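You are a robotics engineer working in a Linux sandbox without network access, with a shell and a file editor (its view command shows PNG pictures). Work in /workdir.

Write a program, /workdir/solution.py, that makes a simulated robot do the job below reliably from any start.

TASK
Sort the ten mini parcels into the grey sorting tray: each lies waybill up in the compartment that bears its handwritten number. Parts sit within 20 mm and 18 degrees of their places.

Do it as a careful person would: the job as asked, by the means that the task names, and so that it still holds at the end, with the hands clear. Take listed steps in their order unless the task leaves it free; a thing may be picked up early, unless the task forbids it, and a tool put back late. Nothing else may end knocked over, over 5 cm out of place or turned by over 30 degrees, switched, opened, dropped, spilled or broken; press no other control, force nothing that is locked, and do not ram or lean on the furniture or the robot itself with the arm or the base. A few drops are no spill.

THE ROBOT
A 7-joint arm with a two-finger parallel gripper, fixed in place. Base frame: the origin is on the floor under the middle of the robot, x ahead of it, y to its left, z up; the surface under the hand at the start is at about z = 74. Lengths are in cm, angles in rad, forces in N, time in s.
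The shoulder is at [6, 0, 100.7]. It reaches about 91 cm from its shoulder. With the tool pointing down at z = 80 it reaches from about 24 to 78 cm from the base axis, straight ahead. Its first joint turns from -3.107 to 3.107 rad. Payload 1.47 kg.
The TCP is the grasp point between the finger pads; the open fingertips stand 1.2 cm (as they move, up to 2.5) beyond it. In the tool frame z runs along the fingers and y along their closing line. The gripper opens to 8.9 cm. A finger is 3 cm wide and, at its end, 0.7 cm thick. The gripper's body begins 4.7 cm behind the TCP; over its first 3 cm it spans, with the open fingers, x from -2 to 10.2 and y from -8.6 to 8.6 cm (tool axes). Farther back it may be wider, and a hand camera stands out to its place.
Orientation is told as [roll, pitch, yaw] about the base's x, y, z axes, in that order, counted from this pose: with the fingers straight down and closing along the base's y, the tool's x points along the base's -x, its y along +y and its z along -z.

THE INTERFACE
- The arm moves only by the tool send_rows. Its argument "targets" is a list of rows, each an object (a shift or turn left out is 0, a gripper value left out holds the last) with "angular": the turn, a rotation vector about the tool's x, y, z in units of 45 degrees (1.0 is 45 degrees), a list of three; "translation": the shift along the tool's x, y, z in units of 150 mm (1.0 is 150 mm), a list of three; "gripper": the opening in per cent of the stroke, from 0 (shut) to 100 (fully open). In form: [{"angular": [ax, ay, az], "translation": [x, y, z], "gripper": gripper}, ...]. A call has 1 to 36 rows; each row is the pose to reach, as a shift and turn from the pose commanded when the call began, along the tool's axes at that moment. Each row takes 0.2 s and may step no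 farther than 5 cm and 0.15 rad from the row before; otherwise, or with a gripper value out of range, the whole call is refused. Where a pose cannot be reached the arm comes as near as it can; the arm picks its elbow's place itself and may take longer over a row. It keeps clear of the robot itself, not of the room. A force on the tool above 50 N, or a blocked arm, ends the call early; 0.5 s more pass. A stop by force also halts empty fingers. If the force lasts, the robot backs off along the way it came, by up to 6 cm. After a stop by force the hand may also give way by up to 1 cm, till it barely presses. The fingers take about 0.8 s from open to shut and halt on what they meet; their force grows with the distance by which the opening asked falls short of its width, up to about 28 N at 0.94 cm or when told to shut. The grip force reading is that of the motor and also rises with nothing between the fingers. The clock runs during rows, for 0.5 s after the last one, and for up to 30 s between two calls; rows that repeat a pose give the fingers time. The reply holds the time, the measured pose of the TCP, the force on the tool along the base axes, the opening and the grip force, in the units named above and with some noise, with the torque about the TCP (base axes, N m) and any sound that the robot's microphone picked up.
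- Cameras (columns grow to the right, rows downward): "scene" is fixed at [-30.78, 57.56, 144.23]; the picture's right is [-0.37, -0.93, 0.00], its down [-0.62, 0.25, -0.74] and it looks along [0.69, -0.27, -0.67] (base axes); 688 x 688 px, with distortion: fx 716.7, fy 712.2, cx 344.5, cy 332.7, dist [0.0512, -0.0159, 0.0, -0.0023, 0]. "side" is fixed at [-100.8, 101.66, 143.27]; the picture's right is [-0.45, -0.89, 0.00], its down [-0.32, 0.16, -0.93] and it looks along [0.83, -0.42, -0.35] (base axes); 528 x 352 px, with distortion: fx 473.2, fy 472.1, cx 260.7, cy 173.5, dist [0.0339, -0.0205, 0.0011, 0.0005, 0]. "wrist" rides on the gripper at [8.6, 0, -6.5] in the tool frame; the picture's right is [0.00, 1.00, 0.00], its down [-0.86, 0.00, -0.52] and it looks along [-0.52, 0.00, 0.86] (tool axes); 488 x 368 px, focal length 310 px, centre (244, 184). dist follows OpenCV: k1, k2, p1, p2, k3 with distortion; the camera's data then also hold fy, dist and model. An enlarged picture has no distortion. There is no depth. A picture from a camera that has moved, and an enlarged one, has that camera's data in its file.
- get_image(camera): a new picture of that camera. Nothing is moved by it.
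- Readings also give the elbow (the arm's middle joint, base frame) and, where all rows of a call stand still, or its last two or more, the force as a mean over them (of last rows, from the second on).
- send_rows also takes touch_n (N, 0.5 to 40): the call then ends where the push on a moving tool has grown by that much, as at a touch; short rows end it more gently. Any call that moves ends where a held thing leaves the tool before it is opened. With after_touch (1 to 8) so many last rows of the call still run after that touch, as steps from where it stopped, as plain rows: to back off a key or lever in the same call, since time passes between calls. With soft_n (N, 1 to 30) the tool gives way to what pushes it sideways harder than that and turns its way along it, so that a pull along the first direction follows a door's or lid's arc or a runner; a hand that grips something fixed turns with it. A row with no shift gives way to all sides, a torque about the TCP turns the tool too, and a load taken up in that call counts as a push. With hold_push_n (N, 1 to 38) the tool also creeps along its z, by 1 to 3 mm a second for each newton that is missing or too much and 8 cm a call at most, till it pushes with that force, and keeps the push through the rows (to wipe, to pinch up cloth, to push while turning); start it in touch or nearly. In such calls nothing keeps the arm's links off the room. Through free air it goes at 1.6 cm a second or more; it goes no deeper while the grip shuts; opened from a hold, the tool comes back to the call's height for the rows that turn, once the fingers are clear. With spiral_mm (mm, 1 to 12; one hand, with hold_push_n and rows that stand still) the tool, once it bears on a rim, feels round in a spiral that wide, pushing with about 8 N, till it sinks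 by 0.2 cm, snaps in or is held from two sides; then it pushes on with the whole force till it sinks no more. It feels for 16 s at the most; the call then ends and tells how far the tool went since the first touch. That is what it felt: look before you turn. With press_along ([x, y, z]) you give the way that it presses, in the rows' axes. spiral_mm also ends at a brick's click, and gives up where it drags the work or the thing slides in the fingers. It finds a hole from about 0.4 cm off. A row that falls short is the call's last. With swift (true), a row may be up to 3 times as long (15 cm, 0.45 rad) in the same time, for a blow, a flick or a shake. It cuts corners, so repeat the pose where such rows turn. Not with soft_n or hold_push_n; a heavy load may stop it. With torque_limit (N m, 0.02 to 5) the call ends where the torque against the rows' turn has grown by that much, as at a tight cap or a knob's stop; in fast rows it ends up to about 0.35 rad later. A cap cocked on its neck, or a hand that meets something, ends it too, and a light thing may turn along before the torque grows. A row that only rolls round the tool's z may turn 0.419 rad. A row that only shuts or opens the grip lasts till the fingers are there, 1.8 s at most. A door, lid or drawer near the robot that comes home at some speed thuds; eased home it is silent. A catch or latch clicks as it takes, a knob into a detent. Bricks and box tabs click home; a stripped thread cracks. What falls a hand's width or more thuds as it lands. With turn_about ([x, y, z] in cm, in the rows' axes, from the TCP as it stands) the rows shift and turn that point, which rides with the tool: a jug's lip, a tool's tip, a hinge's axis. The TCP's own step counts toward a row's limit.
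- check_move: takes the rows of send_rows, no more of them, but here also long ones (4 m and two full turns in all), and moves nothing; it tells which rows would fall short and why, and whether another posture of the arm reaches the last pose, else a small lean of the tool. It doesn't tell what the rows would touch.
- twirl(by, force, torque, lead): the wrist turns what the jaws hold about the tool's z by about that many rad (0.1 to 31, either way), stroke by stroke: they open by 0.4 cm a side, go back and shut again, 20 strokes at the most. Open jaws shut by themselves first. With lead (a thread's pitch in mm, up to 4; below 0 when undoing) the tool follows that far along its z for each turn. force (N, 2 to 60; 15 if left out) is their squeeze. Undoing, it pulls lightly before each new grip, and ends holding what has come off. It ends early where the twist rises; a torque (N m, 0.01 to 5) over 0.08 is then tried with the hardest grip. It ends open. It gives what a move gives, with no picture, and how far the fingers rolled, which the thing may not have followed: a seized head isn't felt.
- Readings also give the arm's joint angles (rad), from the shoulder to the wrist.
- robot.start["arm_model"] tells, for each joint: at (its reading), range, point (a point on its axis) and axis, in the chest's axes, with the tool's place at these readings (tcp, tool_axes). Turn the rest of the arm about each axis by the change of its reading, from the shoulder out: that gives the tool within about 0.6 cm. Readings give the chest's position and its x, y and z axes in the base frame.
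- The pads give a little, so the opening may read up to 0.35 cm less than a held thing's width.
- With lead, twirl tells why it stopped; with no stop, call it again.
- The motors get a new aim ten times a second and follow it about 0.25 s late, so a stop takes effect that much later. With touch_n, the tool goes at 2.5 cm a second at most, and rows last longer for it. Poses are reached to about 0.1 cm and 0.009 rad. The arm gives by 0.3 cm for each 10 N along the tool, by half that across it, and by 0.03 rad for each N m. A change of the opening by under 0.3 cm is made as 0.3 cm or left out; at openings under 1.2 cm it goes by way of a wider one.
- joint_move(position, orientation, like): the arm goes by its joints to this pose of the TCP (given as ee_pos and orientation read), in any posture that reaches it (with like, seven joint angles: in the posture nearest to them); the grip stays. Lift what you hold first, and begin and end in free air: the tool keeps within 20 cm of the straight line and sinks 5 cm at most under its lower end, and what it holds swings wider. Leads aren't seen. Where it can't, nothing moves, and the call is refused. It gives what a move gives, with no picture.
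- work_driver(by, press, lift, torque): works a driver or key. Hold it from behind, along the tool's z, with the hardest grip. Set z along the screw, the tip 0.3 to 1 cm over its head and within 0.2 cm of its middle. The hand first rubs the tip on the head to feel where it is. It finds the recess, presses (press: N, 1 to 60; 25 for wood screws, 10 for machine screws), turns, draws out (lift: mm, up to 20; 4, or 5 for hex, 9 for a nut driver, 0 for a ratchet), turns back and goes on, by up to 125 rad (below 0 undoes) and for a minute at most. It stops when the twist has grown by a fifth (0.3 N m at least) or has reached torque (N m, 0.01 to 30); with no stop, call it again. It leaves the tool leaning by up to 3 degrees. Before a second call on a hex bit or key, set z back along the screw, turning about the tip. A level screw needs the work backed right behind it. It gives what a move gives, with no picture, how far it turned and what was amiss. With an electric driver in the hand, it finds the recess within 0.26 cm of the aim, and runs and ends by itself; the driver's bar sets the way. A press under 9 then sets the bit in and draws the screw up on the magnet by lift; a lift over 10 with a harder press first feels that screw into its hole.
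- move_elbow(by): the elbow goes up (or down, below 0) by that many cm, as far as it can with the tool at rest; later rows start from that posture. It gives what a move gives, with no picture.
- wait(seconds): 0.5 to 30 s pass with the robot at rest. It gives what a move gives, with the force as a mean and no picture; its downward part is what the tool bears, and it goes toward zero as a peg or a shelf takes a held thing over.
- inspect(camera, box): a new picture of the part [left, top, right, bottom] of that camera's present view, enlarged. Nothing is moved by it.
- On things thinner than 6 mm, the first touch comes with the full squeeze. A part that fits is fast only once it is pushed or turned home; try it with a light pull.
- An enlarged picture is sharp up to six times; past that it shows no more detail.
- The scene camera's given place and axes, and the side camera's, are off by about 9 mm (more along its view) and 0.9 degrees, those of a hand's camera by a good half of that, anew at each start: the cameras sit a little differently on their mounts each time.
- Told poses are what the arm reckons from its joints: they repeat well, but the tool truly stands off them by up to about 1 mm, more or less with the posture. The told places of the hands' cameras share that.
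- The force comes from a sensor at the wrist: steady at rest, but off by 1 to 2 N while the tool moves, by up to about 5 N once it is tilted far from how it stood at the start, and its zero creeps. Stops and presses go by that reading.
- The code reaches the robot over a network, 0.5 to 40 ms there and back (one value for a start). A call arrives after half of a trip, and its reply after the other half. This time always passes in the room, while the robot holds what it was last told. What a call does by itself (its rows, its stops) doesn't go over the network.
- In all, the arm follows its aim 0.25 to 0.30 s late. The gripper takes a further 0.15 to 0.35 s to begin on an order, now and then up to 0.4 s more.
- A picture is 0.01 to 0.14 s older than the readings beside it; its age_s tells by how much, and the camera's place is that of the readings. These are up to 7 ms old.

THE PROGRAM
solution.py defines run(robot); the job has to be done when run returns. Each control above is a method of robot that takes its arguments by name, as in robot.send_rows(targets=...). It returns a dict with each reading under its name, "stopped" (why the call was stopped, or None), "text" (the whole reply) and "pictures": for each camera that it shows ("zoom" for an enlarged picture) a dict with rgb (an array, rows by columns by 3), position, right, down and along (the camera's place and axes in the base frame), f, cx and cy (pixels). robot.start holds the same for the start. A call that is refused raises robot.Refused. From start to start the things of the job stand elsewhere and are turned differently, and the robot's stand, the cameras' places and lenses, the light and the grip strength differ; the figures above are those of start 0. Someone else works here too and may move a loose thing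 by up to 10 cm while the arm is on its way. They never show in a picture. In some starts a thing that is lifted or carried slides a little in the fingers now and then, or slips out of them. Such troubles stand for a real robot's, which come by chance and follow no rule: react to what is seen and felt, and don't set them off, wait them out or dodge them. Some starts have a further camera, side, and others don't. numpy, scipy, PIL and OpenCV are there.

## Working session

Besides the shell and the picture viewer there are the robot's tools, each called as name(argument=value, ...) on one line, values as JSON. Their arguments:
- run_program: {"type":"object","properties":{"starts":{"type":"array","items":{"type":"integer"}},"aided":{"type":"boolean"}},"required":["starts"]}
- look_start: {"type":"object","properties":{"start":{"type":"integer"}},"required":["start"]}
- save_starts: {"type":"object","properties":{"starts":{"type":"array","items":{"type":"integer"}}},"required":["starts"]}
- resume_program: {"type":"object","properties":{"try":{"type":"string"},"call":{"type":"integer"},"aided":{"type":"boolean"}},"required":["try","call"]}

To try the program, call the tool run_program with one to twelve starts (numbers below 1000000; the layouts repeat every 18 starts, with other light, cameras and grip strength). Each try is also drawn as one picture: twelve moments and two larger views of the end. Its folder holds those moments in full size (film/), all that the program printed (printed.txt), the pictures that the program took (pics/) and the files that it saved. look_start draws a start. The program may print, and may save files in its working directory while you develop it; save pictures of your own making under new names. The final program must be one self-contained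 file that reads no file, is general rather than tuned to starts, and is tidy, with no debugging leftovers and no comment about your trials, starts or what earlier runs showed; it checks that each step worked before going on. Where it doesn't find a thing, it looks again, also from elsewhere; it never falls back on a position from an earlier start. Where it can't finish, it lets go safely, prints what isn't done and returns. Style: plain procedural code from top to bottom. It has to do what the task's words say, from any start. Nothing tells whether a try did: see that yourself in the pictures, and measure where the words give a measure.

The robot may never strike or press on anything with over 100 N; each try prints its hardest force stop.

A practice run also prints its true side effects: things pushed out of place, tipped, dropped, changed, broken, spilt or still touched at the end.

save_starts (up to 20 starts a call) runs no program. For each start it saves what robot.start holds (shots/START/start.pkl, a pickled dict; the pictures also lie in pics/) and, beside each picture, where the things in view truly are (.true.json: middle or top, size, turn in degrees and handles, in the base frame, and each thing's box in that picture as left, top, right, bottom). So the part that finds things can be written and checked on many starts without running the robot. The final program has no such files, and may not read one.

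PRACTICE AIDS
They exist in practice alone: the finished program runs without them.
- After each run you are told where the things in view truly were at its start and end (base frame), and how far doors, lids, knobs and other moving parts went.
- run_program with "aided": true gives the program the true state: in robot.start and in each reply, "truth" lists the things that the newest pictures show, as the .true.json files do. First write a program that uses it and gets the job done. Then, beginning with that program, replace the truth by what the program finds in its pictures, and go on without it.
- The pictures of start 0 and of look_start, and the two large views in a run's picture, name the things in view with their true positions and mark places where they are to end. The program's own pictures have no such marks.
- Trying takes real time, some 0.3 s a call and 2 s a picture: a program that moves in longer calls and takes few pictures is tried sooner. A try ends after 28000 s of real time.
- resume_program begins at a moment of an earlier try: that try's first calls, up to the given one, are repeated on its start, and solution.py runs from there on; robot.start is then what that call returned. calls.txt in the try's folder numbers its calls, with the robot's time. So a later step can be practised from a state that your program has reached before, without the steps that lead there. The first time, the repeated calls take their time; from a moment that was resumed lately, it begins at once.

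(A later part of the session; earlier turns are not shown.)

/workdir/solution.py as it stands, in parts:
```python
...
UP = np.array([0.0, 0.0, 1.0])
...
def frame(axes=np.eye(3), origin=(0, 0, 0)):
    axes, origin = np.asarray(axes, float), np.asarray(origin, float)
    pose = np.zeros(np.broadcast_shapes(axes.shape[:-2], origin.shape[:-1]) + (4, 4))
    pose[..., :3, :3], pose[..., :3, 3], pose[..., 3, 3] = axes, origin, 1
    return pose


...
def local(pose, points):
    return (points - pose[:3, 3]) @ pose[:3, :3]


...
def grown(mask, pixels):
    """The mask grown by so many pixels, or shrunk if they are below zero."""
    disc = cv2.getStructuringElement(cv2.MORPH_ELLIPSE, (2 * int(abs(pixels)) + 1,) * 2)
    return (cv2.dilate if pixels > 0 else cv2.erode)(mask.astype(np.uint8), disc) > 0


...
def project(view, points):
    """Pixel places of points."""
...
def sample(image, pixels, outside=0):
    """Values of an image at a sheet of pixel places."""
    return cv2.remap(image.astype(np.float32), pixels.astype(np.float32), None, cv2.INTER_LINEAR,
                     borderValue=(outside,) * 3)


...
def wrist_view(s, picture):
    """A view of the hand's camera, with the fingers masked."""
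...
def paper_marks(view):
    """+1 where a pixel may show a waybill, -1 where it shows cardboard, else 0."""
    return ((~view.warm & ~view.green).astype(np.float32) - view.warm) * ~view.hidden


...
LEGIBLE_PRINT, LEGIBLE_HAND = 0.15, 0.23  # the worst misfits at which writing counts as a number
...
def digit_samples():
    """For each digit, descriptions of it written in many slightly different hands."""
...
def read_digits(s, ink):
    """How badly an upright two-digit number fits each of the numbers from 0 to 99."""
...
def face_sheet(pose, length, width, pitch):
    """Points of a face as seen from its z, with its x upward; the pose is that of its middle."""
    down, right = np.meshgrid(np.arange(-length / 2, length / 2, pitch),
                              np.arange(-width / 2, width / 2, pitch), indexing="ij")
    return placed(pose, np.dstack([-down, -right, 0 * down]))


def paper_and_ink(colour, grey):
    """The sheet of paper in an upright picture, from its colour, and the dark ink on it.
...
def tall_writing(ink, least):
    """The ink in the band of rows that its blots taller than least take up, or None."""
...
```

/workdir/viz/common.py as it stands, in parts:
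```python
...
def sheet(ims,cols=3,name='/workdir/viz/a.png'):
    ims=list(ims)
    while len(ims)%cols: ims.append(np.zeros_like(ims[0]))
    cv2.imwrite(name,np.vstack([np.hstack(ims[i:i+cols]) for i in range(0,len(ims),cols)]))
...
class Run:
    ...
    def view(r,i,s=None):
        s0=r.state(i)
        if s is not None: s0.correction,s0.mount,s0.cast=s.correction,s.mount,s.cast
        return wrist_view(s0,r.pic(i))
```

View /workdir/viz/a.png

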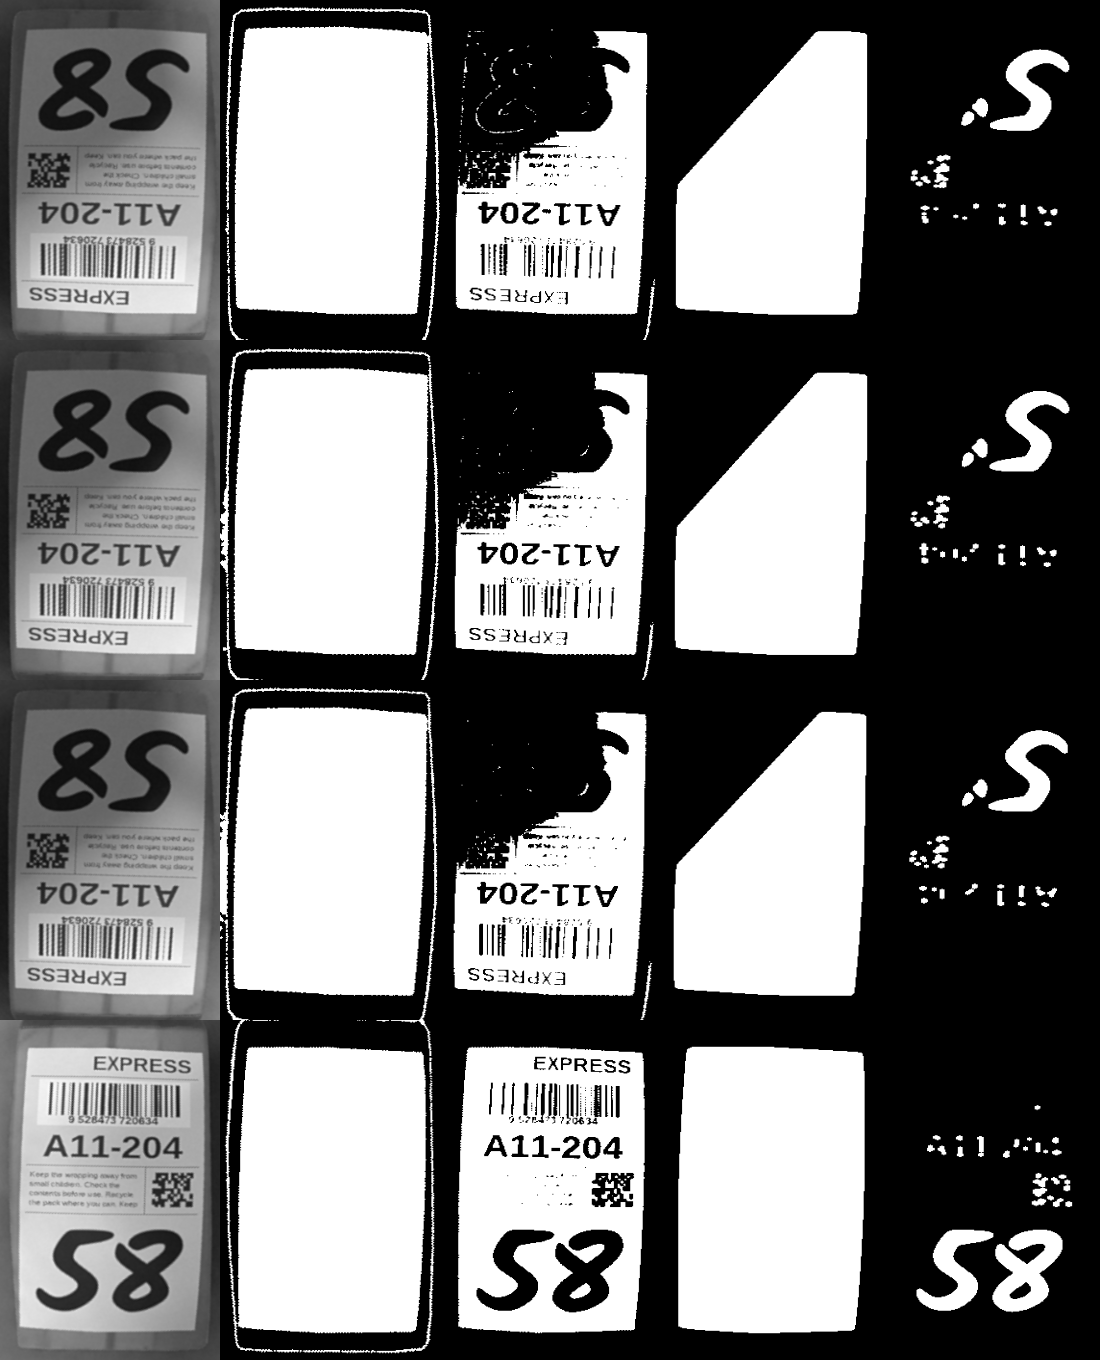

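```bash
cd /workdir && ls viz/zs | wc -l; (timeout 560 python3 viz/zooms.py '029_*' > /tmp/z1.txt 2>&1 &) ; timeout 560 python3 viz/zooms.py '030_*' > /tmp/z2.txt 2>&1; sleep 5; cat /tmp/z1.txt /tmp/z2.txt | cut -c1-260
```

```text
32
029_start164 [16, 21, 27, 35, 52, 58, 63, 70, 76, 85] 27:0.07/0.17 58:0.12/0.24 70:0.07/0.15 76:0.06/0.19 16:0.08/0.31 52:0.12/0.22 85:0.11/0.19 63:0.10/0.27 21:0.10/0.33 35:0.15/0.21
029_start53 [85, 76, 70, 63, 58, 52, 35, 27, 21, 16] 58:0.12/0.25 27:0.07/0.17 16:0.07/0.32 70:0.06/0.15 63:0.10/0.27 21:0.09/0.33 52:0.13/0.23 76:0.06/0.17 35:0.14/0.21 85:0.12/0.20
029_start54 [85, 76, 70, 63, 58, 52, 35, 27, 21, 16] 27:0.07/0.17 16:0.08/0.31 76:0.06/0.18 58:0.12/0.25 58:0.12/0.25 70:0.07/0.15 52:0.12/0.22 63:0.10/0.27 21:0.09/0.32 35:0.14/0.21 16:0.07/0.32 85:0.11/0.19
029_start55 [85, 76, 70, 63, 58, 52, 35, 27, 21, 16] 27:0.07/0.16 63:0.10/0.27 58:0.12/0.25 70:0.06/0.15 16:0.08/0.31 52:0.12/0.23 76:0.06/0.18 21:0.09/0.32 85:0.12/0.20 35:0.14/0.21
029_start57 [85, 76, 70, 63, 58, 52, 35, 27, 21, 16] 58:0.12/0.25 27:0.07/0.17 21:0.10/0.33 70:0.07/0.15 16:0.08/0.31 52:0.12/0.23 76:0.06/0.17 63:0.09/0.26 85:0.12/0.20 35:0.15/0.21
029_start58 [85, 76, 70, 63, 58, 52, 35, 27, 21, 16] 58:0.12/0.25 70:0.07/0.15 16:0.08/0.31 52:0.12/0.22 63:0.10/0.27 21:0.10/0.32 76:0.07/0.18 35:0.15/0.21 27:0.07/0.17 85:0.11/0.19
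029_start59 [85, 76, 70, 63, 58, 52, 35, 27, 21, 16] 58:0.13/0.25 27:0.06/0.16 63:0.09/0.27 16:0.07/0.31 16:0.07/0.31 70:0.06/0.15 21:0.09/0.32 52:0.12/0.23 FAIL 35:0.15/0.21 85:0.12/0.20
029_start60 [85, 76, 70, 63, 58, 52, 35, 27, 21, 16] FAIL 63:0.10/0.27 58:0.12/0.25 52:0.12/0.22 16:0.08/0.32 21:0.10/0.33 76:0.06/0.18 76:0.06/0.18 35:0.15/0.21 85:0.11/0.19 27:0.07/0.16
029_start61 [85, 76, 70, 63, 58, 52, 35, 27, 21, 16] 58:0.12/0.24 27:0.07/0.16 63:0.10/0.27 16:0.08/0.31 70:0.06/0.15 52:0.12/0.23 76:0.06/0.17 21:0.09/0.33 85:0.12/0.20 35:0.14/0.21
029_start62 [85, 76, 70, 63, 58, 52, 35, 27, 21, 16] 58:0.12/0.24 52:0.12/0.22 16:0.07/0.32 70:0.07/0.15 21:0.09/0.32 76:0.07/0.18 63:0.10/0.27 27:0.07/0.17 35:0.14/0.21 85:0.11/0.19
029_start63 [85, 76, 70, 63, 58, 52, 35, 27, 21, 16] 58:0.12/0.25 70:0.07/0.15 16:0.08/0.31 52:0.12/0.23 21:0.10/0.33 76:0.06/0.19 35:0.15/0.21 63:0.10/0.27 27:0.07/0.17 85:0.12/0.20
029_start64 [85, 76, 70, 63, 58, 52, 35, 27, 21, 16] 58:0.12/0.25 27:0.07/0.16 63:0.10/0.27 70:0.06/0.14 16:0.07/0.32 52:0.12/0.22 76:0.06/0.18 21:0.10/0.33 85:0.12/0.20 35:0.15/0.21
030_start65 [85, 76, 70, 63, 58, 52, 35, 27, 21, 16] 58:0.12/0.25 70:0.06/0.15 16:0.08/0.31 52:0.12/0.22 63:0.10/0.26 21:0.09/0.32 76:0.06/0.18 76:0.06/0.18 35:0.15/0.21 27:0.07/0.17 85:0.12/0.20
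030_start66 [85, 76, 70, 63, 58, 52, 35, 27, 21, 16] 27:0.06/0.17 63:0.09/0.27 63:0.09/0.27 58:0.13/0.25 52:0.12/0.23 16:0.07/0.31 70:0.06/0.15 76:0.06/0.18 21:0.09/0.32 85:0.12/0.20 35:0.15/0.21
030_start68 [85, 76, 70, 63, 58, 52, 35, 27, 21, 16] 58:0.12/0.24 70:0.06/0.15 16:0.07/0.32 52:0.12/0.23 63:0.10/0.27 21:0.09/0.32 76:0.06/0.17 35:0.14/0.21 27:0.06/0.17 85:0.12/0.20
030_start69 [85, 76, 70, 63, 58, 52, 35, 27, 21, 16] 27:0.07/0.16 16:0.08/0.31 58:0.13/0.25 52:0.12/0.23 21:0.09/0.32 70:0.06/0.15 76:0.07/0.18 63:0.09/0.27 85:0.12/0.20 35:0.15/0.21
030_start70 [85, 76, 70, 63, 58, 52, 35, 27, 21, 16] 58:0.13/0.25 52:0.12/0.23 FAIL 63:0.09/0.27 70:0.06/0.15 16:0.08/0.31 21:0.10/0.33 76:0.07/0.18 35:0.14/0.21 27:0.07/0.16 85:0.12/0.20
030_start71 [85, 76, 70, 63, 58, 52, 35, 27, 21, 16] 58:0.12/0.24 63:0.10/0.27 16:0.08/0.32 70:0.07/0.15 70:0.07/0.15 76:0.07/0.18 52:0.13/0.22 35:0.15/0.21 21:0.10/0.33 85:0.12/0.19 27:0.07/0.17
030_start72 [85, 76, 70, 63, 58, 52, 35, 27, 21, 16] 27:0.07/0.17 63:0.10/0.27 58:0.12/0.25 52:0.12/0.22 16:0.08/0.31 76:0.06/0.18 35:0.14/0.21 70:0.07/0.15 85:0.12/0.20 21:0.10/0.32 21:0.10/0.32 21:0.10/0.33
030_start73 [85, 76, 70, 63, 58, 52, 35, 27, 21, 16] 58:0.12/0.24 70:0.07/0.15 16:0.07/0.32 52:0.12/0.23 76:0.06/0.17 63:0.10/0.27 63:0.09/0.27 27:0.07/0.16 85:0.12/0.20 21:0.10/0.32 35:0.14/0.21
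030_start75 [85, 76, 70, 63, 58, 52, 35, 27, 21, 16] 27:0.07/0.17 58:0.12/0.25 52:0.12/0.23 21:0.10/0.32 70:0.07/0.15 16:0.08/0.31 76:0.07/0.18 76:0.06/0.18 63:0.10/0.27 85:0.12/0.20 35:0.15/0.21
030_start76 [85, 76, 70, 63, 58, 52, 35, 27, 21, 16] 58:0.12/0.25 70:0.07/0.15 FAIL 16:0.08/0.31 52:0.12/0.23 63:0.10/0.27 21:0.10/0.33 76:0.07/0.18 35:0.15/0.21 27:0.07/0.17 85:0.11/0.20
030_start77 [85, 76, 70, 63, 58, 52, 35, 27, 21, 16] 58:0.12/0.24 27:0.07/0.17 63:0.10/0.27 16:0.07/0.32 70:0.06/0.15 21:0.10/0.32 52:0.12/0.22 FAIL 35:0.15/0.21 85:0.12/0.20
```

```bash
cd /workdir && sed -n 1,495p solution.py
```

```text
"""Sort ten mini parcels into the tray: waybill up, each on its handwritten number.

Lengths are in cm, angles in rad. A pose is a 4 x 4 matrix in the base frame. A box has a
pose (of its middle) and a size; a parcel's x is its length and its z leaves the waybill.
All that is known of the robot and the room is kept in one record, s.
"""
import contextlib
import itertools
from types import SimpleNamespace as Record

import cv2
import numpy as np
from scipy import interpolate, ndimage, optimize
from scipy.spatial.transform import Rotation

TABLE_Z = 74.0                            # nominal; measured on the tray's foot
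TRAY_SIZE = np.array([36.3, 24.1, 1.9])
TRAY_SHEET = 0.3                          # thickness of its floor and walls
COLUMNS, ROWS = 5, 2
COMPARTMENT = (TRAY_SIZE[:2] - TRAY_SHEET) / [COLUMNS, ROWS]
LABEL_SIZE = np.array([5.6, 4.4, 0.01])   # of a compartment's yellow label
LABEL_PLACE = np.array([0, 1.22, 0.15])   # of its face, from the middle of the compartment's floor
PARCEL_COUNT = 10
SMALLEST, LARGEST = np.array([8.2, 4.5, 3.0]), np.array([11.2, 6.0, 5.1])
ROUNDING = 0.15                           # a parcel's edges lie this far inside its faces
WAYBILL_BORDER = np.array([1.7, 0.7, 0])  # a waybill is about this much smaller than its face
STROKE = 8.9
CAMERA_MAST = np.array([-12.0, 12.0])     # on the robot's own stand
UP = np.array([0.0, 0.0, 1.0])
TOOL_DOWN = np.diag([-1.0, 1.0, -1.0])
CORNERS = np.array(list(itertools.product((-0.5, 0.5), repeat=3)))


class Trouble(Exception):
    """A step did not work out; the text tells which."""


# ---------------------------------------------------------------- geometry

def frame(axes=np.eye(3), origin=(0, 0, 0)):
    axes, origin = np.asarray(axes, float), np.asarray(origin, float)
    pose = np.zeros(np.broadcast_shapes(axes.shape[:-2], origin.shape[:-1]) + (4, 4))
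    pose[..., :3, :3], pose[..., :3, 3], pose[..., 3, 3] = axes, origin, 1
    return pose


def turn(vector):
    return Rotation.from_rotvec(vector).as_matrix()


def nudge(step):
    """The pose for a shift and a rotation vector, given as six numbers."""
    return frame(turn(step[3:6]), step[:3])


def raised(pose, height):
    return frame(origin=height * UP) @ pose


def placed(pose, points):
    return points @ np.swapaxes(pose[..., :3, :3], -1, -2) + pose[..., None, :3, 3]


def local(pose, points):
    return (points - pose[:3, 3]) @ pose[:3, :3]


def unit(vector):
    return vector / np.maximum(np.linalg.norm(vector, axis=-1, keepdims=True), 1e-9)


def wrapped(angle):
    return (angle + np.pi) % (2 * np.pi) - np.pi


def make_box(pose, size):
    return Record(pose=np.array(pose, float), size=np.array(size, float))


def stacked(boxes):
    return np.array([box.pose for box in boxes]), np.array([box.size for box in boxes])


def corners(box):
    return placed(box.pose, CORNERS * box.size)


def half_height(poses, size):
    """How far boxes in these poses reach below their middles."""
    return (np.abs(poses[..., 2, :3]) * size).sum(-1) / 2


def box_distance(box, points):
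    """Signed distance of points from a box."""
    over = np.abs(local(box.pose, points)) - box.size / 2
    return np.linalg.norm(np.maximum(over, 0), axis=-1) + np.minimum(over.max(-1), 0)


def apart(a, b):
    """Distance and angle between two poses."""
    return (np.linalg.norm(a[:3, 3] - b[:3, 3]),
            Rotation.from_matrix(a[:3, :3].T @ b[:3, :3]).magnitude())


# ---------------------------------------------------------------- the arm's model

def read_arm(start):
    model = start["arm_model"]
    chest = frame(np.transpose(start["chest axes"]), start["chest position"])
    axes = unit(np.array(model["axis"]) @ chest[:3, :3].T)
    tool = frame(Rotation.from_matrix(np.transpose(model["tool_axes"])).as_matrix(), model["tcp"])
    low, high = np.transpose(model["range"])
    return Record(at=np.array(model["at"]), low=low, high=high, axes=axes, tool=chest @ tool,
                  points=placed(chest, np.array(model["point"])),
                  cross=np.array([np.cross(np.eye(3), axis) for axis in axes]))


def forward(arm, joints):
    """Tool poses, joint places and joint axes for rows of joint angles."""
    rot, shift = np.tile(np.eye(3), (len(joints), 1, 1)), 0
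    angles = (joints - arm.at).T[:, :, None, None]
    points, axes = [], []
    for point, axis, cross, angle in zip(arm.points, arm.axes, arm.cross, angles):
        points.append(rot @ point + shift)
        axes.append(rot @ axis)
        rot = rot @ (np.eye(3) + np.sin(angle) * cross + (1 - np.cos(angle)) * (cross @ cross))
        shift = points[-1] - rot @ point
    return frame(rot, shift) @ arm.tool, np.stack(points, 1), np.stack(axes, 1)


def solve(arm, joints, goals, steps):
    """Reach the goals with the least joint motion, as the arm does; also tells which got there."""
    for step in range(steps + 1):
        tool, points, axes = forward(arm, joints)
        twist = Rotation.from_matrix(goals[:, :3, :3] @ tool[:, :3, :3].transpose(0, 2, 1))
        error = np.hstack([(goals - tool)[:, :3, 3] / 30, twist.as_rotvec()])
        if step == steps:
            return joints, np.abs(error).max(1) < 0.004
        lever = np.cross(axes, tool[:, None, :3, 3] - points) / 30
        columns = np.concatenate([lever, axes], 2)
        for _ in range(2):
            normal = columns.transpose(0, 2, 1) @ columns + 2e-4 * np.eye(6)
            change = (columns @ np.linalg.solve(normal, error[..., None]))[..., 0]
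            change *= 0.5 / np.maximum(np.abs(change).max(1, keepdims=True), 0.5)
            stuck = ((joints >= arm.high) & (change > 0)) | ((joints <= arm.low) & (change < 0))
            if not stuck.any():
                break
            columns = columns * ~stuck[..., None]
        joints = np.clip(joints + change, arm.low, arm.high)


def postures(arm, goals):
    """Elbow-up postures for the goals: which goal each is for, and its joint angles."""
    if not len(goals):
        return np.zeros(0, int), np.zeros((0, 7))
    wrist = goals[:, :3, 3] - 24 * goals[:, :3, 2] - arm.points[0]
    bearing = np.arctan2(wrist[:, 1], wrist[:, 0])
    roll = wrapped(bearing - np.arctan2(goals[:, 0, 1], -goals[:, 1, 1]))
    seeds = np.tile([0, 0.2, 0, 1.8, 0, 1.1, 0], (len(goals), 1))
    seeds[:, 0], seeds[:, 6] = bearing, roll
    seam = np.flatnonzero(np.abs(roll) > 2.4)
    other = seeds[seam].copy()
    other[:, 6] -= 2 * np.pi * np.sign(roll[seam])
    which = np.r_[np.arange(len(goals)), seam]
    seeds = np.clip(np.vstack([seeds, other]), arm.low, arm.high)
    for _ in range(4):
        seeds = solve(arm, seeds, goals[which], 3)[0]
        seeds[:, 0] += 0.6 * seeds[:, 2] * np.cos(seeds[:, 1])
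        seeds[:, 2] *= 0.4
    joints, reached = solve(arm, seeds, goals[which], 12)
    reached &= strain(arm, joints) < 2.5
    return which[reached], joints[reached]


def strain(arm, joints):
    """How awkward a posture is: elbow out, arm stretched, wrist bent back or a joint near its end."""
    room = np.minimum(joints - arm.low, arm.high - joints)
    return (2 * np.abs(np.sin(joints[..., 1]) * np.sin(joints[..., 2]))
            + np.maximum(0.8 - joints[..., 3], 0) * 10 + np.maximum(0.2 - joints[..., 5], 0) * 3
            + np.maximum(0.25 - room, 0).sum(-1) * 3)


def fingertip(gap):
    """How far the fingertips stand beyond the TCP."""
    return np.interp(gap, [3.7, 5.3, 6.4, 7.7, STROKE], [2.5, 2.3, 2.1, 1.7, 1.2])


def hand_balls(gap):
    """The hand as balls (x, y, z, radius) in the tool frame, the fingers' ones first."""
    y, tip = gap / 2, fingertip(gap)
    half = [(x, y + 0.35, tip - z, 0.35) for x in (-1.25, 0, 1.25) for z in (0.35, 1.5, 2.6, 3.7)]
    half += [(0, y + 0.7, tip - z, 0.6) for z in (1.4, 2.5, 3.6)]
    elbow = np.array([0, 4.9 + 0.33 * gap, tip - 6.2 - 0.2 * gap, 0.9])
    knuckle = np.array([0, y + 1.0, tip - 4.6, 0.9])
    half += [knuckle + (elbow - knuckle) * k for k in (0, 0.33, 0.67, 1)]
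    half += [(0, 3.0, -7.0, 2.3), (0, 2.5, -10.5, 3.0), (0, 1.5, -14, 3.8)]
    middle = [(0, 0, -7.0, 2.4), (0, 0, -17, 5.0), (0, 0, -22, 4.5), (0, 0, -26, 4.5),
              (-3.9, 0, -9.2, 2.2), (-3.9, 0, -11, 2.2), (8.8, 0, -7.4, 2.5), (6.0, 0, -11, 1.5)]
    return np.vstack([half, np.array(half) * [1, -1, 1, 1], middle])


def arm_balls(arm, joints):
    """Tool poses, and the arm's links as ball middles and radii."""
    tool, points, axes = forward(arm, joints)
    elbow, wrist = points[:, 3], points[:, 4]
    middles = [(points[:, 1] + points[:, 2]) / 2, points[:, 2], elbow, wrist - 26 * axes[:, 4],
               wrist - 17 * axes[:, 4], wrist - 9 * axes[:, 4], wrist + 2.5 * axes[:, 5],
               wrist - 2.5 * axes[:, 5], (wrist + points[:, 6]) / 2 - 4 * axes[:, 6]]
    return tool, np.stack(middles, 1), np.array([6.5, 7, 7, 6, 6, 6, 5.5, 5.5, 5])


def room_clearance(s, middles, radii, boxes):
    """Least distance, up to 3, of each set of balls from the table, the walls and the boxes.

    All sides of the table but the robot's count as walls."""
    x, y, z = np.moveaxis(local(s.table.pose, middles), -1, 0)
    length, depth, thickness = s.table.size
    free = np.minimum(length / 2 - np.abs(x), depth / 2 - y) - s.doubt
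    free = np.minimum(free, z - thickness / 2)
    for box in boxes:
        low, high = corners(box).min(0) - 3, corners(box).max(0) + 3
        near = middles[..., 2] - radii < high[2]
        for k in range(2):
            near &= (middles[..., k] + radii > low[k]) & (middles[..., k] - radii < high[k])
        free[near] = np.minimum(free[near], box_distance(box, middles[near]))
    return np.minimum((free - radii).min(-1), 3.0)


def hand_clearance(s, tools, gap, boxes):
    balls = hand_balls(gap)
    return room_clearance(s, placed(tools, balls[:, :3]), balls[:, 3], boxes)


def arm_clearance(s, joints, boxes):
    """Least distance of the links from the room, and of links and hand from the robot's stand."""
    tool, middles, radii = arm_balls(s.arm, joints)
    mast = np.linalg.norm(middles[..., :2] - CAMERA_MAST, axis=-1) - radii - 3.5
    balls = hand_balls(STROKE)
    ends = np.concatenate([placed(tool, balls[:, :3]), middles[:, 5:]], 1)
    reach = np.linalg.norm(ends[..., :2] - s.arm.points[0, :2], axis=-1)
    column = reach - np.r_[balls[:, 3], radii[5:]] - 9
    return np.minimum.reduce([room_clearance(s, middles, radii, boxes), mast.min(1), column.min(1)])


def obstacles(s, but=None):
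    return [box for box in [s.tray] + s.parcels if box is not None and box is not but]


# ---------------------------------------------------------------- moving

def note(s, reply):
    """Keep the readings of a reply."""
    axes = Rotation.from_euler("xyz", reply["orientation"]).as_matrix() @ TOOL_DOWN
    s.tool, s.joints = frame(axes, reply["ee_pos"]), np.array(reply["joint angles"])
    s.gap, s.grip, s.stopped = reply["finger_gap"], reply["grasp_force"], reply["stopped"]
    return reply


def follow(s, poses, step=3.0, angle=0.12, **options):
    """Take the tool along straight lines through the poses; False if the arm was stopped."""
    knots = np.array([s.tool, *poses])
    shifts = np.diff(knots[:, :3, 3], axis=0)
    twists = Rotation.from_matrix(knots[1:, :3, :3] @ knots[:-1, :3, :3].transpose(0, 2, 1)).as_rotvec()
    spans = np.maximum(np.linalg.norm(shifts, axis=1) / step, np.linalg.norm(twists, axis=1) / angle)
    clock = np.r_[0, np.cumsum(spans + 1e-6)]
    places = np.interp(np.linspace(0, clock[-1], int(clock[-1]) + 2)[1:], clock, np.arange(len(knots)))
    leg = np.minimum(places.astype(int), len(spans) - 1)
    share = (places - leg)[:, None]
    path = frame(turn(share * twists[leg]) @ knots[leg, :3, :3],
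                 knots[leg, :3, 3] + share * shifts[leg])
    for part in np.array_split(path, int(np.ceil(len(path) / 36))):
        rows = [{"translation": (move[:3, 3] / 15).tolist(),
                 "angular": (Rotation.from_matrix(move[:3, :3]).as_rotvec() * 4 / np.pi).tolist()}
                for move in np.linalg.inv(s.tool) @ part]
        note(s, s.robot.send_rows(targets=rows, **options))
        distance, twist = apart(s.tool, part[-1])
        if s.stopped or distance > 0.8 or twist > 0.06:
            return False
    return True


def set_grip(s, gap):
    s.asked = float(np.clip(gap, 0, STROKE))
    note(s, s.robot.send_rows(targets=[{"gripper": 100 * s.asked / STROKE}]))


def squeeze(s, width):
    """Close in small steps to a grip that spares a carton; False if nothing that wide is met."""
    while s.grip < 7 and s.gap - s.asked < 0.4:
        if s.gap < width - 0.7:
            return False
        set_grip(s, min(s.asked - 0.31, s.gap - 0.42))
    return True


def joint_way(s, goal):
    """Postures that lead the empty hand to a goal posture clear of everything, or None."""
    boxes, shares = obstacles(s), np.linspace(0, 1, 21)[:, None]

    def clearance(joints):
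        tools = forward(s.arm, joints)[0]
        return np.minimum(hand_clearance(s, tools, s.gap, boxes), arm_clearance(s, joints, boxes))

    ends = clearance(np.array([s.joints, goal])) - 0.2
    needed = np.minimum(np.minimum(ends[0] + 8 * shares, ends[1] + 8 * (1 - shares)), 2.5)[:, 0]
    if (clearance(s.joints + shares * (goal - s.joints)) >= needed).all():
        return [goal]
    rng = np.random.default_rng(0)
    for spread in (0.15, 0.3, 0.5):
        detours = rng.normal(0, spread, (60, 7)) * [1, 1, 0.3, 1, 0.6, 1, 1]
        for detour in sorted(detours, key=np.linalg.norm):
            vias = [np.clip(s.joints + k * (goal - s.joints) + detour, s.arm.low, s.arm.high)
                    for k in (0.15, 0.85)]
            knots = np.array([s.joints, *vias, goal])
            line = [np.interp(shares[:, 0], [0, 0.2, 0.8, 1], column) for column in knots.T]
            if (clearance(np.transpose(line)) >= needed).all():
                return vias + [goal]
    return None


def travel(s, goal):
    """Go to a posture by the joints; False if there is no way."""
    way = joint_way(s, goal)
    for joints in way or []:
        tool = forward(s.arm, joints[None])[0][0]
        angles = Rotation.from_matrix(tool[:3, :3] @ TOOL_DOWN).as_euler("xyz")
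        try:
            note(s, s.robot.joint_move(position=tool[:3, 3].tolist(), orientation=angles.tolist(),
                                       like=joints.tolist()))
        except s.robot.Refused:
            return False
        if s.stopped:
            raise Trouble(f"the arm was stopped on its way: {s.stopped}")
    return way is not None


def aim_camera(s, target, eyes):
    """Look at the target, with open fingers, from about the first eye place that can be taken."""
    eyes = np.array(eyes)
    spins = np.arange(12) * np.pi / 6
    along = np.repeat(unit(target - eyes), len(spins), 0)
    level = np.tile(np.c_[np.cos(spins), np.sin(spins), 0 * spins], (len(eyes), 1))
    right = unit(np.cross(level, along))
    cameras = frame(np.stack([right, np.cross(along, right), along], 2),
                    np.repeat(eyes, len(spins), 0))
    tools = cameras @ np.linalg.inv(s.mount)
    boxes = obstacles(s)
    usable = np.flatnonzero((hand_clearance(s, tools, STROKE, boxes) > 2.5)
                            & (tools[:, 2, 2] < -0.6))
    if not len(usable):
        return False
    which, joints = postures(s.arm, tools[usable])
    which = usable[which]
    cost = (np.abs(joints - s.joints).max(1) + strain(s.arm, joints) + 4 * tools[which, 2, 2]
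            + 3 * (which // len(spins)))
    clear = arm_clearance(s, joints, boxes) > 2.5
    arrived = any(travel(s, joints[k]) for k in [k for k in np.argsort(cost) if clear[k]][:4])
    if arrived and s.gap < STROKE - 0.15:
        set_grip(s, STROKE)
    return arrived


# ---------------------------------------------------------------- pictures

def camera_pose(picture):
    axes = np.transpose([picture["right"], picture["down"], picture["along"]])
    return frame(Rotation.from_matrix(axes).as_matrix(), picture["position"])


def chroma(rgb):
    """Logarithms of red over green, of blue over green, and of green."""
    red, green, blue = cv2.split(np.log(cv2.GaussianBlur(rgb.astype(np.float32), (0, 0), 0.8) + 4))
    return red - green, blue - green, green


def colour_cast(picture):
    """A camera's cast and brightness, from the green of the table; None if that isn't in view."""
    red, blue, light = chroma(picture["rgb"])
    table = (red + blue < -0.28) & (red < -0.12)
    if table.mean() < 0.02:
        return None
    return np.median([red[table], blue[table], light[table]], axis=1) - [-0.27, -0.14, 0]


def grown(mask, pixels):
    """The mask grown by so many pixels, or shrunk if they are below zero."""
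    disc = cv2.getStructuringElement(cv2.MORPH_ELLIPSE, (2 * int(abs(pixels)) + 1,) * 2)
    return (cv2.dilate if pixels > 0 else cv2.erode)(mask.astype(np.uint8), disc) > 0


def make_view(picture, cast):
    """A picture with its camera and its pixels sorted by colour."""
    red, blue, light = (layer - shift for layer, shift in zip(chroma(picture["rgb"]), cast))
    view = Record(pose=camera_pose(picture), rgb=picture["rgb"], dist=picture.get("dist"),
                  f=np.array([picture["f"], picture.get("fy", picture["f"])]),
                  centre=np.array([picture["cx"], picture["cy"]]) - 0.5)
    view.green = (red + blue < -0.24) & (red < -0.12) & (light > -1.3)
    view.table = view.green & (light > -0.7)      # dark things may just mirror its green
    view.yellow = (blue < -0.68) & (light > -0.6)
    view.warm = (red - blue > 0.22) & ~view.green
    view.card = view.warm & (red > 0) & ~grown(view.yellow, 3 + picture["f"] / 300)
    view.grey = (red + blue > -0.16) & ~view.warm
    view.white = view.grey & (light > 0.42)
    view.dark = ~view.warm & (light < np.where(view.green, -0.85, -0.5))
    view.hidden = np.zeros(light.shape, bool)
    return view


def project(view, points):
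    """Pixel places of points."""
    seen = local(view.pose, points)
    flat = seen[..., :2] / np.maximum(seen[..., 2:], 0.5)
    if view.dist is not None:
        square = np.minimum((flat ** 2).sum(-1, keepdims=True), 1)
        flat = flat * (1 + view.dist[0] * square + view.dist[1] * square ** 2)
    return flat * view.f + view.centre


def sample(image, pixels, outside=0):
    """Values of an image at a sheet of pixel places."""
    return cv2.remap(image.astype(np.float32), pixels.astype(np.float32), None, cv2.INTER_LINEAR,
                     borderValue=(outside,) * 3)


def silhouette(view, box, margin=0.0):
    """The pixels that a box covers, grown by a margin."""
    spots = placed(box.pose, np.vstack([CORNERS * [k, 1, 1] for k in np.linspace(0.1, 1, 6)])
                   * (box.size + 2 * margin))
    spots = spots[local(view.pose, spots)[:, 2] > 0.5]
    mask = np.zeros(view.hidden.shape, np.uint8)
    if len(spots) > 2:
        hull = cv2.convexHull(np.round(project(view, spots) * 8).astype(np.int32))
        cv2.fillConvexPoly(mask, hull, 1, shift=3)
    return mask > 0


def wrist_view(s, picture):
    """A view of the hand's camera, with the fingers masked."""
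    view = make_view(picture, s.cast)
    view.pose = view.pose @ s.correction
    view.tool = view.pose @ np.linalg.inv(s.mount)
    for side in (-1, 1):
        middle = [0, side * (s.gap / 2 + 0.75), fingertip(s.gap) - 2.6]
        finger = make_box(view.tool @ frame(origin=middle), [3, 1.5, 5.2])
        view.hidden |= silhouette(view, finger, 0.85 if s.doubt else 0.15) & view.dark
    view.hidden = grown(grown(grown(view.hidden, 2), -5), 7)
    return view


def snapshot(s):
    return wrist_view(s, s.robot.get_image(camera="wrist")["pictures"]["wrist"])


def close_up(s, view, box):
    """An enlarged view of a box that the hand's camera has in view."""
    pixels, limit = project(view, corners(box)), np.array(view.hidden.shape[::-1])
    low = np.clip(pixels.min(0) - 8, 0, limit - 40)
    high = np.clip(pixels.max(0) + 8, low + 40, limit)
    reply = s.robot.inspect(camera="wrist", box=[int(v) for v in (*low, *high)])
    return wrist_view(s, reply["pictures"]["zoom"])


def tray_marks(s, view):
    """+1 where a pixel shows the tray, -1 where it shows the table, else 0."""
    parcel = grown(ndimage.binary_fill_holes(grown(view.card, 1)), 2) & ~grown(view.yellow, 6)
    tray = ~view.green & silhouette(view, s.table, -0.4)
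    return (tray.astype(np.float32) - view.green) * ~(parcel | view.hidden)


def label_marks(view):
    """+1 where a pixel shows a label of the tray, -1 where it shows the bare tray, else 0."""
    label = grown(view.yellow, 1) & view.warm
    bare = view.grey | (grown(view.yellow, 3) & ~label)
    return (label.astype(np.float32) - bare) * ~view.hidden


def parcel_marks(s, view):
    """+1 where a pixel shows a parcel, -1 where it shows something else, else 0."""
    bare = silhouette(view, s.table, -0.6) & ~silhouette(view, s.tray, 0.6)
    whites, _ = ndimage.label(view.white)
    beside_card = np.bincount(whites[grown(view.card, 3)], minlength=whites.max() + 1) > 20
    parcel = view.card | (view.white & beside_card[whites])
    parcel = ndimage.binary_fill_holes(grown(grown(parcel, 2), -2)) & ~view.green
    parcel |= bare & (view.grey | view.warm)
    parcel = grown(grown(parcel & ~view.hidden, -1), 1)
    other = ~parcel & ~view.hidden & (view.green | ~bare)
    return parcel.astype(np.float32) - other


def paper_marks(view):
    """+1 where a pixel may show a waybill, -1 where it shows cardboard, else 0."""
    return ((~view.warm & ~view.green).astype(np.float32) - view.warm) * ~view.hidden


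# ---------------------------------------------------------------- finding boxes in pictures
```

```bash
cd /workdir && cp -r dev /tmp/dev_bak5 && mkdir -p dev/bak5 && cp dev/p*.py dev/bak5/ && cp solution.py dev/bak5/solution_final_24of24.py && cat > viz/wb3.py <<'E'
exec(open('/workdir/viz/common.py').read())
DIG=digit_samples()
def pic(f): return dict(json.load(open(f[:-3]+'json')),rgb=cv2.imread(f)[...,::-1].copy())
def rd(s,parcel,view,mode):
    pitch, top = 0.025, parcel.pose @ frame(origin=parcel.size[2] / 2 * UP)
    sh = face_sheet(top, parcel.size[0], parcel.size[1] + 0.2, pitch)
    pixels = project(view, sh)
    grey = sample(view.rgb[..., 1], pixels)
    pm=sample(paper_marks(view), pixels) > 0
    colour = pm & (grey > mode * np.percentile(grey, 85))
    paper, ink = paper_and_ink(grown(grown(colour, 2), -2), grey)
    ink, half = grown(grown(ink, -2), 2), len(ink) // 2
    halves = [tall_writing(way[half:], 1.35 / pitch) for way in (ink, ink[::-1, ::-1])]
    misfits = [read_digits(s, way)[s.numbers] for way in halves if way is not None]
    im=cv2.resize(np.hstack([grey/grey.max()*255,pm*255,colour*255,paper*255,ink*255]).astype(np.uint8),(800,240))
    if paper.mean() < 0.45 or not misfits or np.min(misfits) > LEGIBLE_HAND: return None,im
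    m=min(misfits,key=np.min)
    middle, sides, angle = cv2.minAreaRect(local(top, sh[paper])[:, :2].astype(np.float32))
    return (s.numbers[m.argmin()],m.min(),*sorted(sides)),im
ims=[];n=0
for f in sorted(glob.glob('/workdir/viz/zs/*.pkl'))[int(sys.argv[1])::2]:
    s,out,fs=pickle.load(open(f,'rb')); s.digits=DIG; s.numbers=[16,21,27,35,52,58,63,70,76,85]
    for p,z in out:
        v=wrist_view(s,pic(z)); n+=1
        r=[rd(s,p,v,m) for m in (0.6,0.3,0.0)]
        a=[x[0] for x in r]
        if any(x is None for x in a) or np.ptp(np.array(a),axis=0)[2:].max()>0.08:
            print(f[-15:],z[-12:],p.size,[None if x is None else np.round(x,2).tolist() for x in a],flush=True); ims.append(r[1][1])
print(n)
if ims: sheet(ims[:12],2,f'/workdir/viz/a{sys.argv[1]}.png')
E
(timeout 570 python3 viz/wb3.py 0 > /tmp/w0.txt 2>&1 &); timeout 570 python3 viz/wb3.py 1 > /tmp/w1.txt 2>&1; sleep 8; cat /tmp/w0.txt /tmp/w1.txt
```

```text
022_start18.pkl 193_zoom.png [10.42  5.3   4.25] [[21.0, 0.1, 4.51, 8.75], [21.0, 0.1, 4.64, 8.78], [21.0, 0.1, 4.64, 8.78]]
022_start18.pkl 319_zoom.png [8.99 5.55 4.68] [[63.0, 0.1, 4.8, 7.17], [63.0, 0.1, 4.9, 7.2], [63.0, 0.1, 4.9, 7.2]]
022_start20.pkl 103_zoom.png [10.19  5.41  3.94] [[58.0, 0.12, 4.8, 8.6], [58.0, 0.12, 4.89, 8.64], [58.0, 0.12, 4.89, 8.64]]
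024_start56.pkl 069_zoom.png [8.91 5.58 4.71] [[63.0, 0.1, 4.8, 7.25], [63.0, 0.1, 4.89, 7.24], [63.0, 0.1, 4.89, 7.24]]
025_start27.pkl 292_zoom.png [10.42  5.15  4.36] [[21.0, 0.09, 4.51, 8.69], [21.0, 0.09, 4.6, 8.73], [21.0, 0.09, 4.6, 8.73]]
026_start25.pkl 128_zoom.png [10.24  5.56  3.73] [[58.0, 0.12, 4.83, 8.61], [58.0, 0.12, 4.93, 8.66], [58.0, 0.12, 4.93, 8.66]]
026_start31.pkl 103_zoom.png [10.25  5.51  3.8 ] [[58.0, 0.13, 4.85, 8.57], [58.0, 0.13, 4.95, 8.63], [58.0, 0.13, 4.95, 8.63]]
026_start31.pkl 168_zoom.png [9.02 5.67 4.63] [[63.0, 0.1, 4.87, 7.27], [63.0, 0.1, 4.92, 7.27], [63.0, 0.1, 4.98, 7.27]]
026_start31.pkl 561_zoom.png [10.43  5.21  4.29] [[21.0, 0.09, 4.54, 8.75], [21.0, 0.09, 4.65, 8.76], [21.0, 0.09, 4.65, 8.76]]
026_start33.pkl 216_zoom.png [11.54  6.77  4.95] [None, None, None]
026_start33.pkl 411_zoom.png [10.45  5.22  4.18] [[21.0, 0.09, 4.53, 8.8], [21.0, 0.09, 4.65, 8.83], [21.0, 0.09, 4.65, 8.83]]
027_start39.pkl 191_zoom.png [10.44  5.26  4.16] [[21.0, 0.09, 4.56, 8.81], [21.0, 0.09, 4.65, 8.85], [21.0, 0.09, 4.65, 8.85]]
027_start39.pkl 219_zoom.png [10.18  5.5   3.77] [[58.0, 0.13, 4.85, 8.57], [58.0, 0.13, 4.9, 8.6], [58.0, 0.13, 4.93, 8.61]]
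027_start41.pkl 102_zoom.png [10.18  5.49  3.86] [[58.0, 0.12, 4.81, 8.52], [58.0, 0.12, 5.11, 8.54], [58.0, 0.12, 5.11, 8.54]]
027_start41.pkl 286_zoom.png [10.43  5.24  4.25] [[21.0, 0.09, 4.54, 8.75], [21.0, 0.09, 4.62, 8.76], [21.0, 0.09, 4.62, 8.76]]
027_start46.pkl 218_zoom.png [10.2   5.53  3.71] [[58.0, 0.12, 4.82, 8.62], [58.0, 0.12, 4.91, 8.65], [58.0, 0.12, 4.91, 8.65]]
029_start55.pkl 168_zoom.png [9.03 5.55 4.75] [[63.0, 0.1, 4.77, 7.2], [63.0, 0.1, 4.86, 7.2], [63.0, 0.1, 4.88, 7.2]]
029_start55.pkl 393_zoom.png [10.46  5.21  4.28] [[21.0, 0.09, 4.53, 8.74], [21.0, 0.09, 4.62, 8.77], [21.0, 0.09, 4.62, 8.77]]
029_start58.pkl 073_zoom.png [10.16  5.48  3.79] [[58.0, 0.12, 4.78, 8.5], [58.0, 0.12, 4.83, 8.51], [58.0, 0.12, 4.86, 8.53]]
029_start60.pkl 104_zoom.png [11.43  6.67  4.87] [None, None, None]
030_start66.pkl 265_zoom.png [10.17  5.54  3.85] [[58.0, 0.13, 4.83, 8.56], [58.0, 0.13, 5.08, 9.36], [58.0, 0.13, 5.08, 9.36]]
030_start68.pkl 075_zoom.png [10.24  5.67  3.71] [[58.0, 0.12, 4.83, 8.57], [58.0, 0.12, 4.85, 8.58], [58.0, 0.12, 5.14, 8.91]]
030_start68.pkl 202_zoom.png [8.93 5.57 4.68] [[63.0, 0.1, 4.82, 7.24], [63.0, 0.1, 4.91, 7.22], [63.0, 0.1, 4.91, 7.22]]
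030_start68.pkl 284_zoom.png [10.41  5.28  4.18] [[21.0, 0.09, 4.54, 8.76], [21.0, 0.09, 4.66, 8.79], [21.0, 0.09, 4.66, 8.79]]
030_start68.pkl 472_zoom.png [9.72 5.25 4.47] [[27.0, 0.06, 4.64, 7.92], [27.0, 0.06, 4.67, 8.0], [27.0, 0.06, 4.67, 8.0]]
030_start70.pkl 141_zoom.png [11.94  6.73  4.72] [None, None, None]
030_start70.pkl 312_zoom.png [10.38  5.21  4.17] [[21.0, 0.1, 4.54, 8.77], [21.0, 0.1, 4.62, 8.79], [21.0, 0.1, 4.62, 8.79]]
030_start72.pkl 695_zoom.png [10.4   5.23  4.21] [[21.0, 0.1, 4.53, 8.78], [21.0, 0.1, 4.64, 8.82], [21.0, 0.1, 4.64, 8.82]]
030_start75.pkl 164_zoom.png [10.15  5.45  3.82] [[58.0, 0.12, 4.8, 8.52], [58.0, 0.12, 4.87, 8.55], [58.0, 0.12, 4.89, 8.55]]
030_start77.pkl 343_zoom.png [10.41  5.26  4.18] [[21.0, 0.1, 4.53, 8.75], [21.0, 0.1, 4.61, 8.8], [21.0, 0.1, 4.61, 8.8]]
030_start77.pkl 405_zoom.png [10.77  6.3   3.63] [None, None, None]
305
022_start19.pkl 419_zoom.png [9.02 5.51 4.63] [[63.0, 0.1, 4.8, 7.2], [63.0, 0.1, 4.85, 7.25], [63.0, 0.1, 4.93, 7.23]]
022_start21.pkl 251_zoom.png [10.37  5.2   4.27] [[21.0, 0.1, 4.5, 8.75], [21.0, 0.1, 4.6, 8.76], [21.0, 0.1, 4.6, 8.76]]
022_start23.pkl 168_zoom.png [10.19  6.83  5.33] [None, None, None]
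022_start23.pkl 375_zoom.png [10.37  5.2   4.28] [[21.0, 0.09, 4.52, 8.73], [21.0, 0.09, 4.63, 8.76], [21.0, 0.09, 4.63, 8.76]]
024_start38.pkl 104_zoom.png [10.18  5.52  3.77] [[58.0, 0.12, 4.8, 8.57], [58.0, 0.12, 4.9, 8.6], [58.0, 0.12, 4.96, 8.6]]
024_start38.pkl 454_zoom.png [10.43  5.27  4.13] [[21.0, 0.1, 4.54, 8.8], [21.0, 0.1, 4.78, 9.07], [21.0, 0.1, 4.78, 9.07]]
024_start74.pkl 070_zoom.png [8.91 5.6  4.68] [[63.0, 0.1, 4.8, 7.22], [63.0, 0.1, 4.89, 7.23], [63.0, 0.1, 4.89, 7.23]]
024_start74.pkl 609_zoom.png [10.43  5.26  4.15] [[21.0, 0.09, 4.55, 8.79], [21.0, 0.09, 4.67, 8.83], [21.0, 0.09, 4.67, 8.83]]
025_start28.pkl 111_zoom.png [12.38  5.83  4.4 ] [None, None, None]
026_start24.pkl 137_zoom.png [11.2   6.58  4.56] [None, None, None]
026_start24.pkl 423_zoom.png [10.4   5.05  4.4 ] [[21.0, 0.1, 4.47, 8.65], [21.0, 0.1, 4.57, 8.69], [21.0, 0.1, 4.57, 8.69]]
026_start26.pkl 097_zoom.png [10.12  5.46  3.87] [[58.0, 0.12, 4.78, 8.48], [58.0, 0.12, 4.82, 8.52], [58.0, 0.12, 4.86, 8.52]]
026_start30.pkl 107_zoom.png [10.05  5.47  3.79] [[58.0, 0.12, 4.79, 8.54], [58.0, 0.12, 5.2, 9.41], [58.0, 0.12, 5.19, 9.43]]
026_start32.pkl 212_zoom.png [10.14  5.53  3.83] [[58.0, 0.12, 4.82, 8.55], [58.0, 0.12, 5.22, 9.41], [58.0, 0.12, 5.22, 9.41]]
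026_start32.pkl 381_zoom.png [10.43  5.2   4.29] [[21.0, 0.09, 4.51, 8.73], [21.0, 0.09, 4.6, 8.76], [21.0, 0.09, 4.6, 8.76]]
026_start34.pkl 187_zoom.png [11.79  6.75  4.87] [None, None, None]
026_start36.pkl 187_zoom.png [9.03 5.55 4.66] [[63.0, 0.09, 4.85, 7.27], [63.0, 0.09, 4.93, 7.27], [63.0, 0.09, 4.93, 7.27]]
026_start36.pkl 395_zoom.png [10.41  5.24  4.28] [[21.0, 0.09, 4.53, 8.78], [21.0, 0.09, 4.61, 8.8], [21.0, 0.09, 4.61, 8.8]]
27_start110.pkl 069_zoom.png [8.94 5.59 4.71] [[63.0, 0.09, 4.8, 7.17], [63.0, 0.09, 4.9, 7.18], [63.0, 0.09, 4.9, 7.18]]
27_start110.pkl 485_zoom.png [10.42  5.2   4.24] [[21.0, 0.09, 4.53, 8.78], [21.0, 0.09, 4.65, 8.8], [21.0, 0.09, 4.65, 8.8]]
027_start45.pkl 302_zoom.png [10.47  5.29  4.27] [[21.0, 0.09, 4.55, 8.81], [21.0, 0.09, 4.66, 8.83], [21.0, 0.09, 4.66, 8.83]]
029_start57.pkl 405_zoom.png [8.97 5.47 4.72] [[63.0, 0.09, 4.82, 7.2], [63.0, 0.09, 4.82, 7.3], [63.0, 0.09, 4.82, 7.3]]
029_start59.pkl 077_zoom.png [10.17  5.46  3.92] [[58.0, 0.13, 4.82, 8.54], [58.0, 0.13, 5.09, 8.56], [58.0, 0.13, 5.09, 8.56]]
029_start59.pkl 367_zoom.png [10.38  5.17  4.31] [[21.0, 0.09, 4.55, 8.75], [21.0, 0.09, 4.69, 8.8], [21.0, 0.09, 4.69, 8.8]]
029_start59.pkl 425_zoom.png [11.13  6.17  3.59] [None, None, None]
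029_start61.pkl 400_zoom.png [10.42  5.24  4.23] [[21.0, 0.09, 4.53, 8.77], [21.0, 0.09, 4.66, 8.78], [21.0, 0.09, 4.66, 8.78]]
029_start63.pkl 254_zoom.png [10.47  5.26  4.21] [[21.0, 0.1, 4.53, 8.77], [21.0, 0.1, 4.62, 8.8], [21.0, 0.1, 4.62, 8.8]]
030_start65.pkl 071_zoom.png [10.16  5.41  3.96] [[58.0, 0.12, 4.8, 8.47], [58.0, 0.12, 4.85, 8.51], [58.0, 0.12, 4.89, 8.52]]
030_start65.pkl 285_zoom.png [10.43  5.17  4.32] [[21.0, 0.09, 4.52, 8.73], [21.0, 0.09, 4.6, 8.76], [21.0, 0.09, 4.6, 8.76]]
030_start67.pkl 078_zoom.png [10.07  5.34  3.93] [None, [58.0, 0.12, 4.93, 8.54], [58.0, 0.12, 4.93, 8.54]]
030_start67.pkl 572_zoom.png [10.13  5.37  3.87] [None, [58.0, 0.12, 4.91, 8.57], [58.0, 0.12, 4.91, 8.57]]
030_start67.pkl 579_zoom.png [10.13  5.41  3.79] [None, [58.0, 0.12, 4.95, 8.6], [58.0, 0.12, 4.95, 8.6]]
030_start67.pkl 606_zoom.png [10.16  5.52  3.8 ] [[58.0, 0.12, 4.82, 8.55], [58.0, 0.12, 4.91, 8.58], [58.0, 0.12, 4.93, 8.58]]
030_start69.pkl 195_zoom.png [10.18  5.58  3.81] [[58.0, 0.13, 4.85, 8.55], [58.0, 0.13, 4.94, 8.58], [58.0, 0.13, 4.94, 8.58]]
030_start71.pkl 454_zoom.png [10.37  5.16  4.29] [[21.0, 0.1, 4.5, 8.74], [21.0, 0.1, 4.59, 8.75], [21.0, 0.1, 4.59, 8.75]]
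030_start73.pkl 080_zoom.png [10.18  5.48  3.79] [[58.0, 0.12, 4.82, 8.52], [58.0, 0.12, 4.89, 8.6], [58.0, 0.12, 4.95, 8.6]]
030_start76.pkl 139_zoom.png [11.66  6.93  4.23] [None, None, None]
297
```

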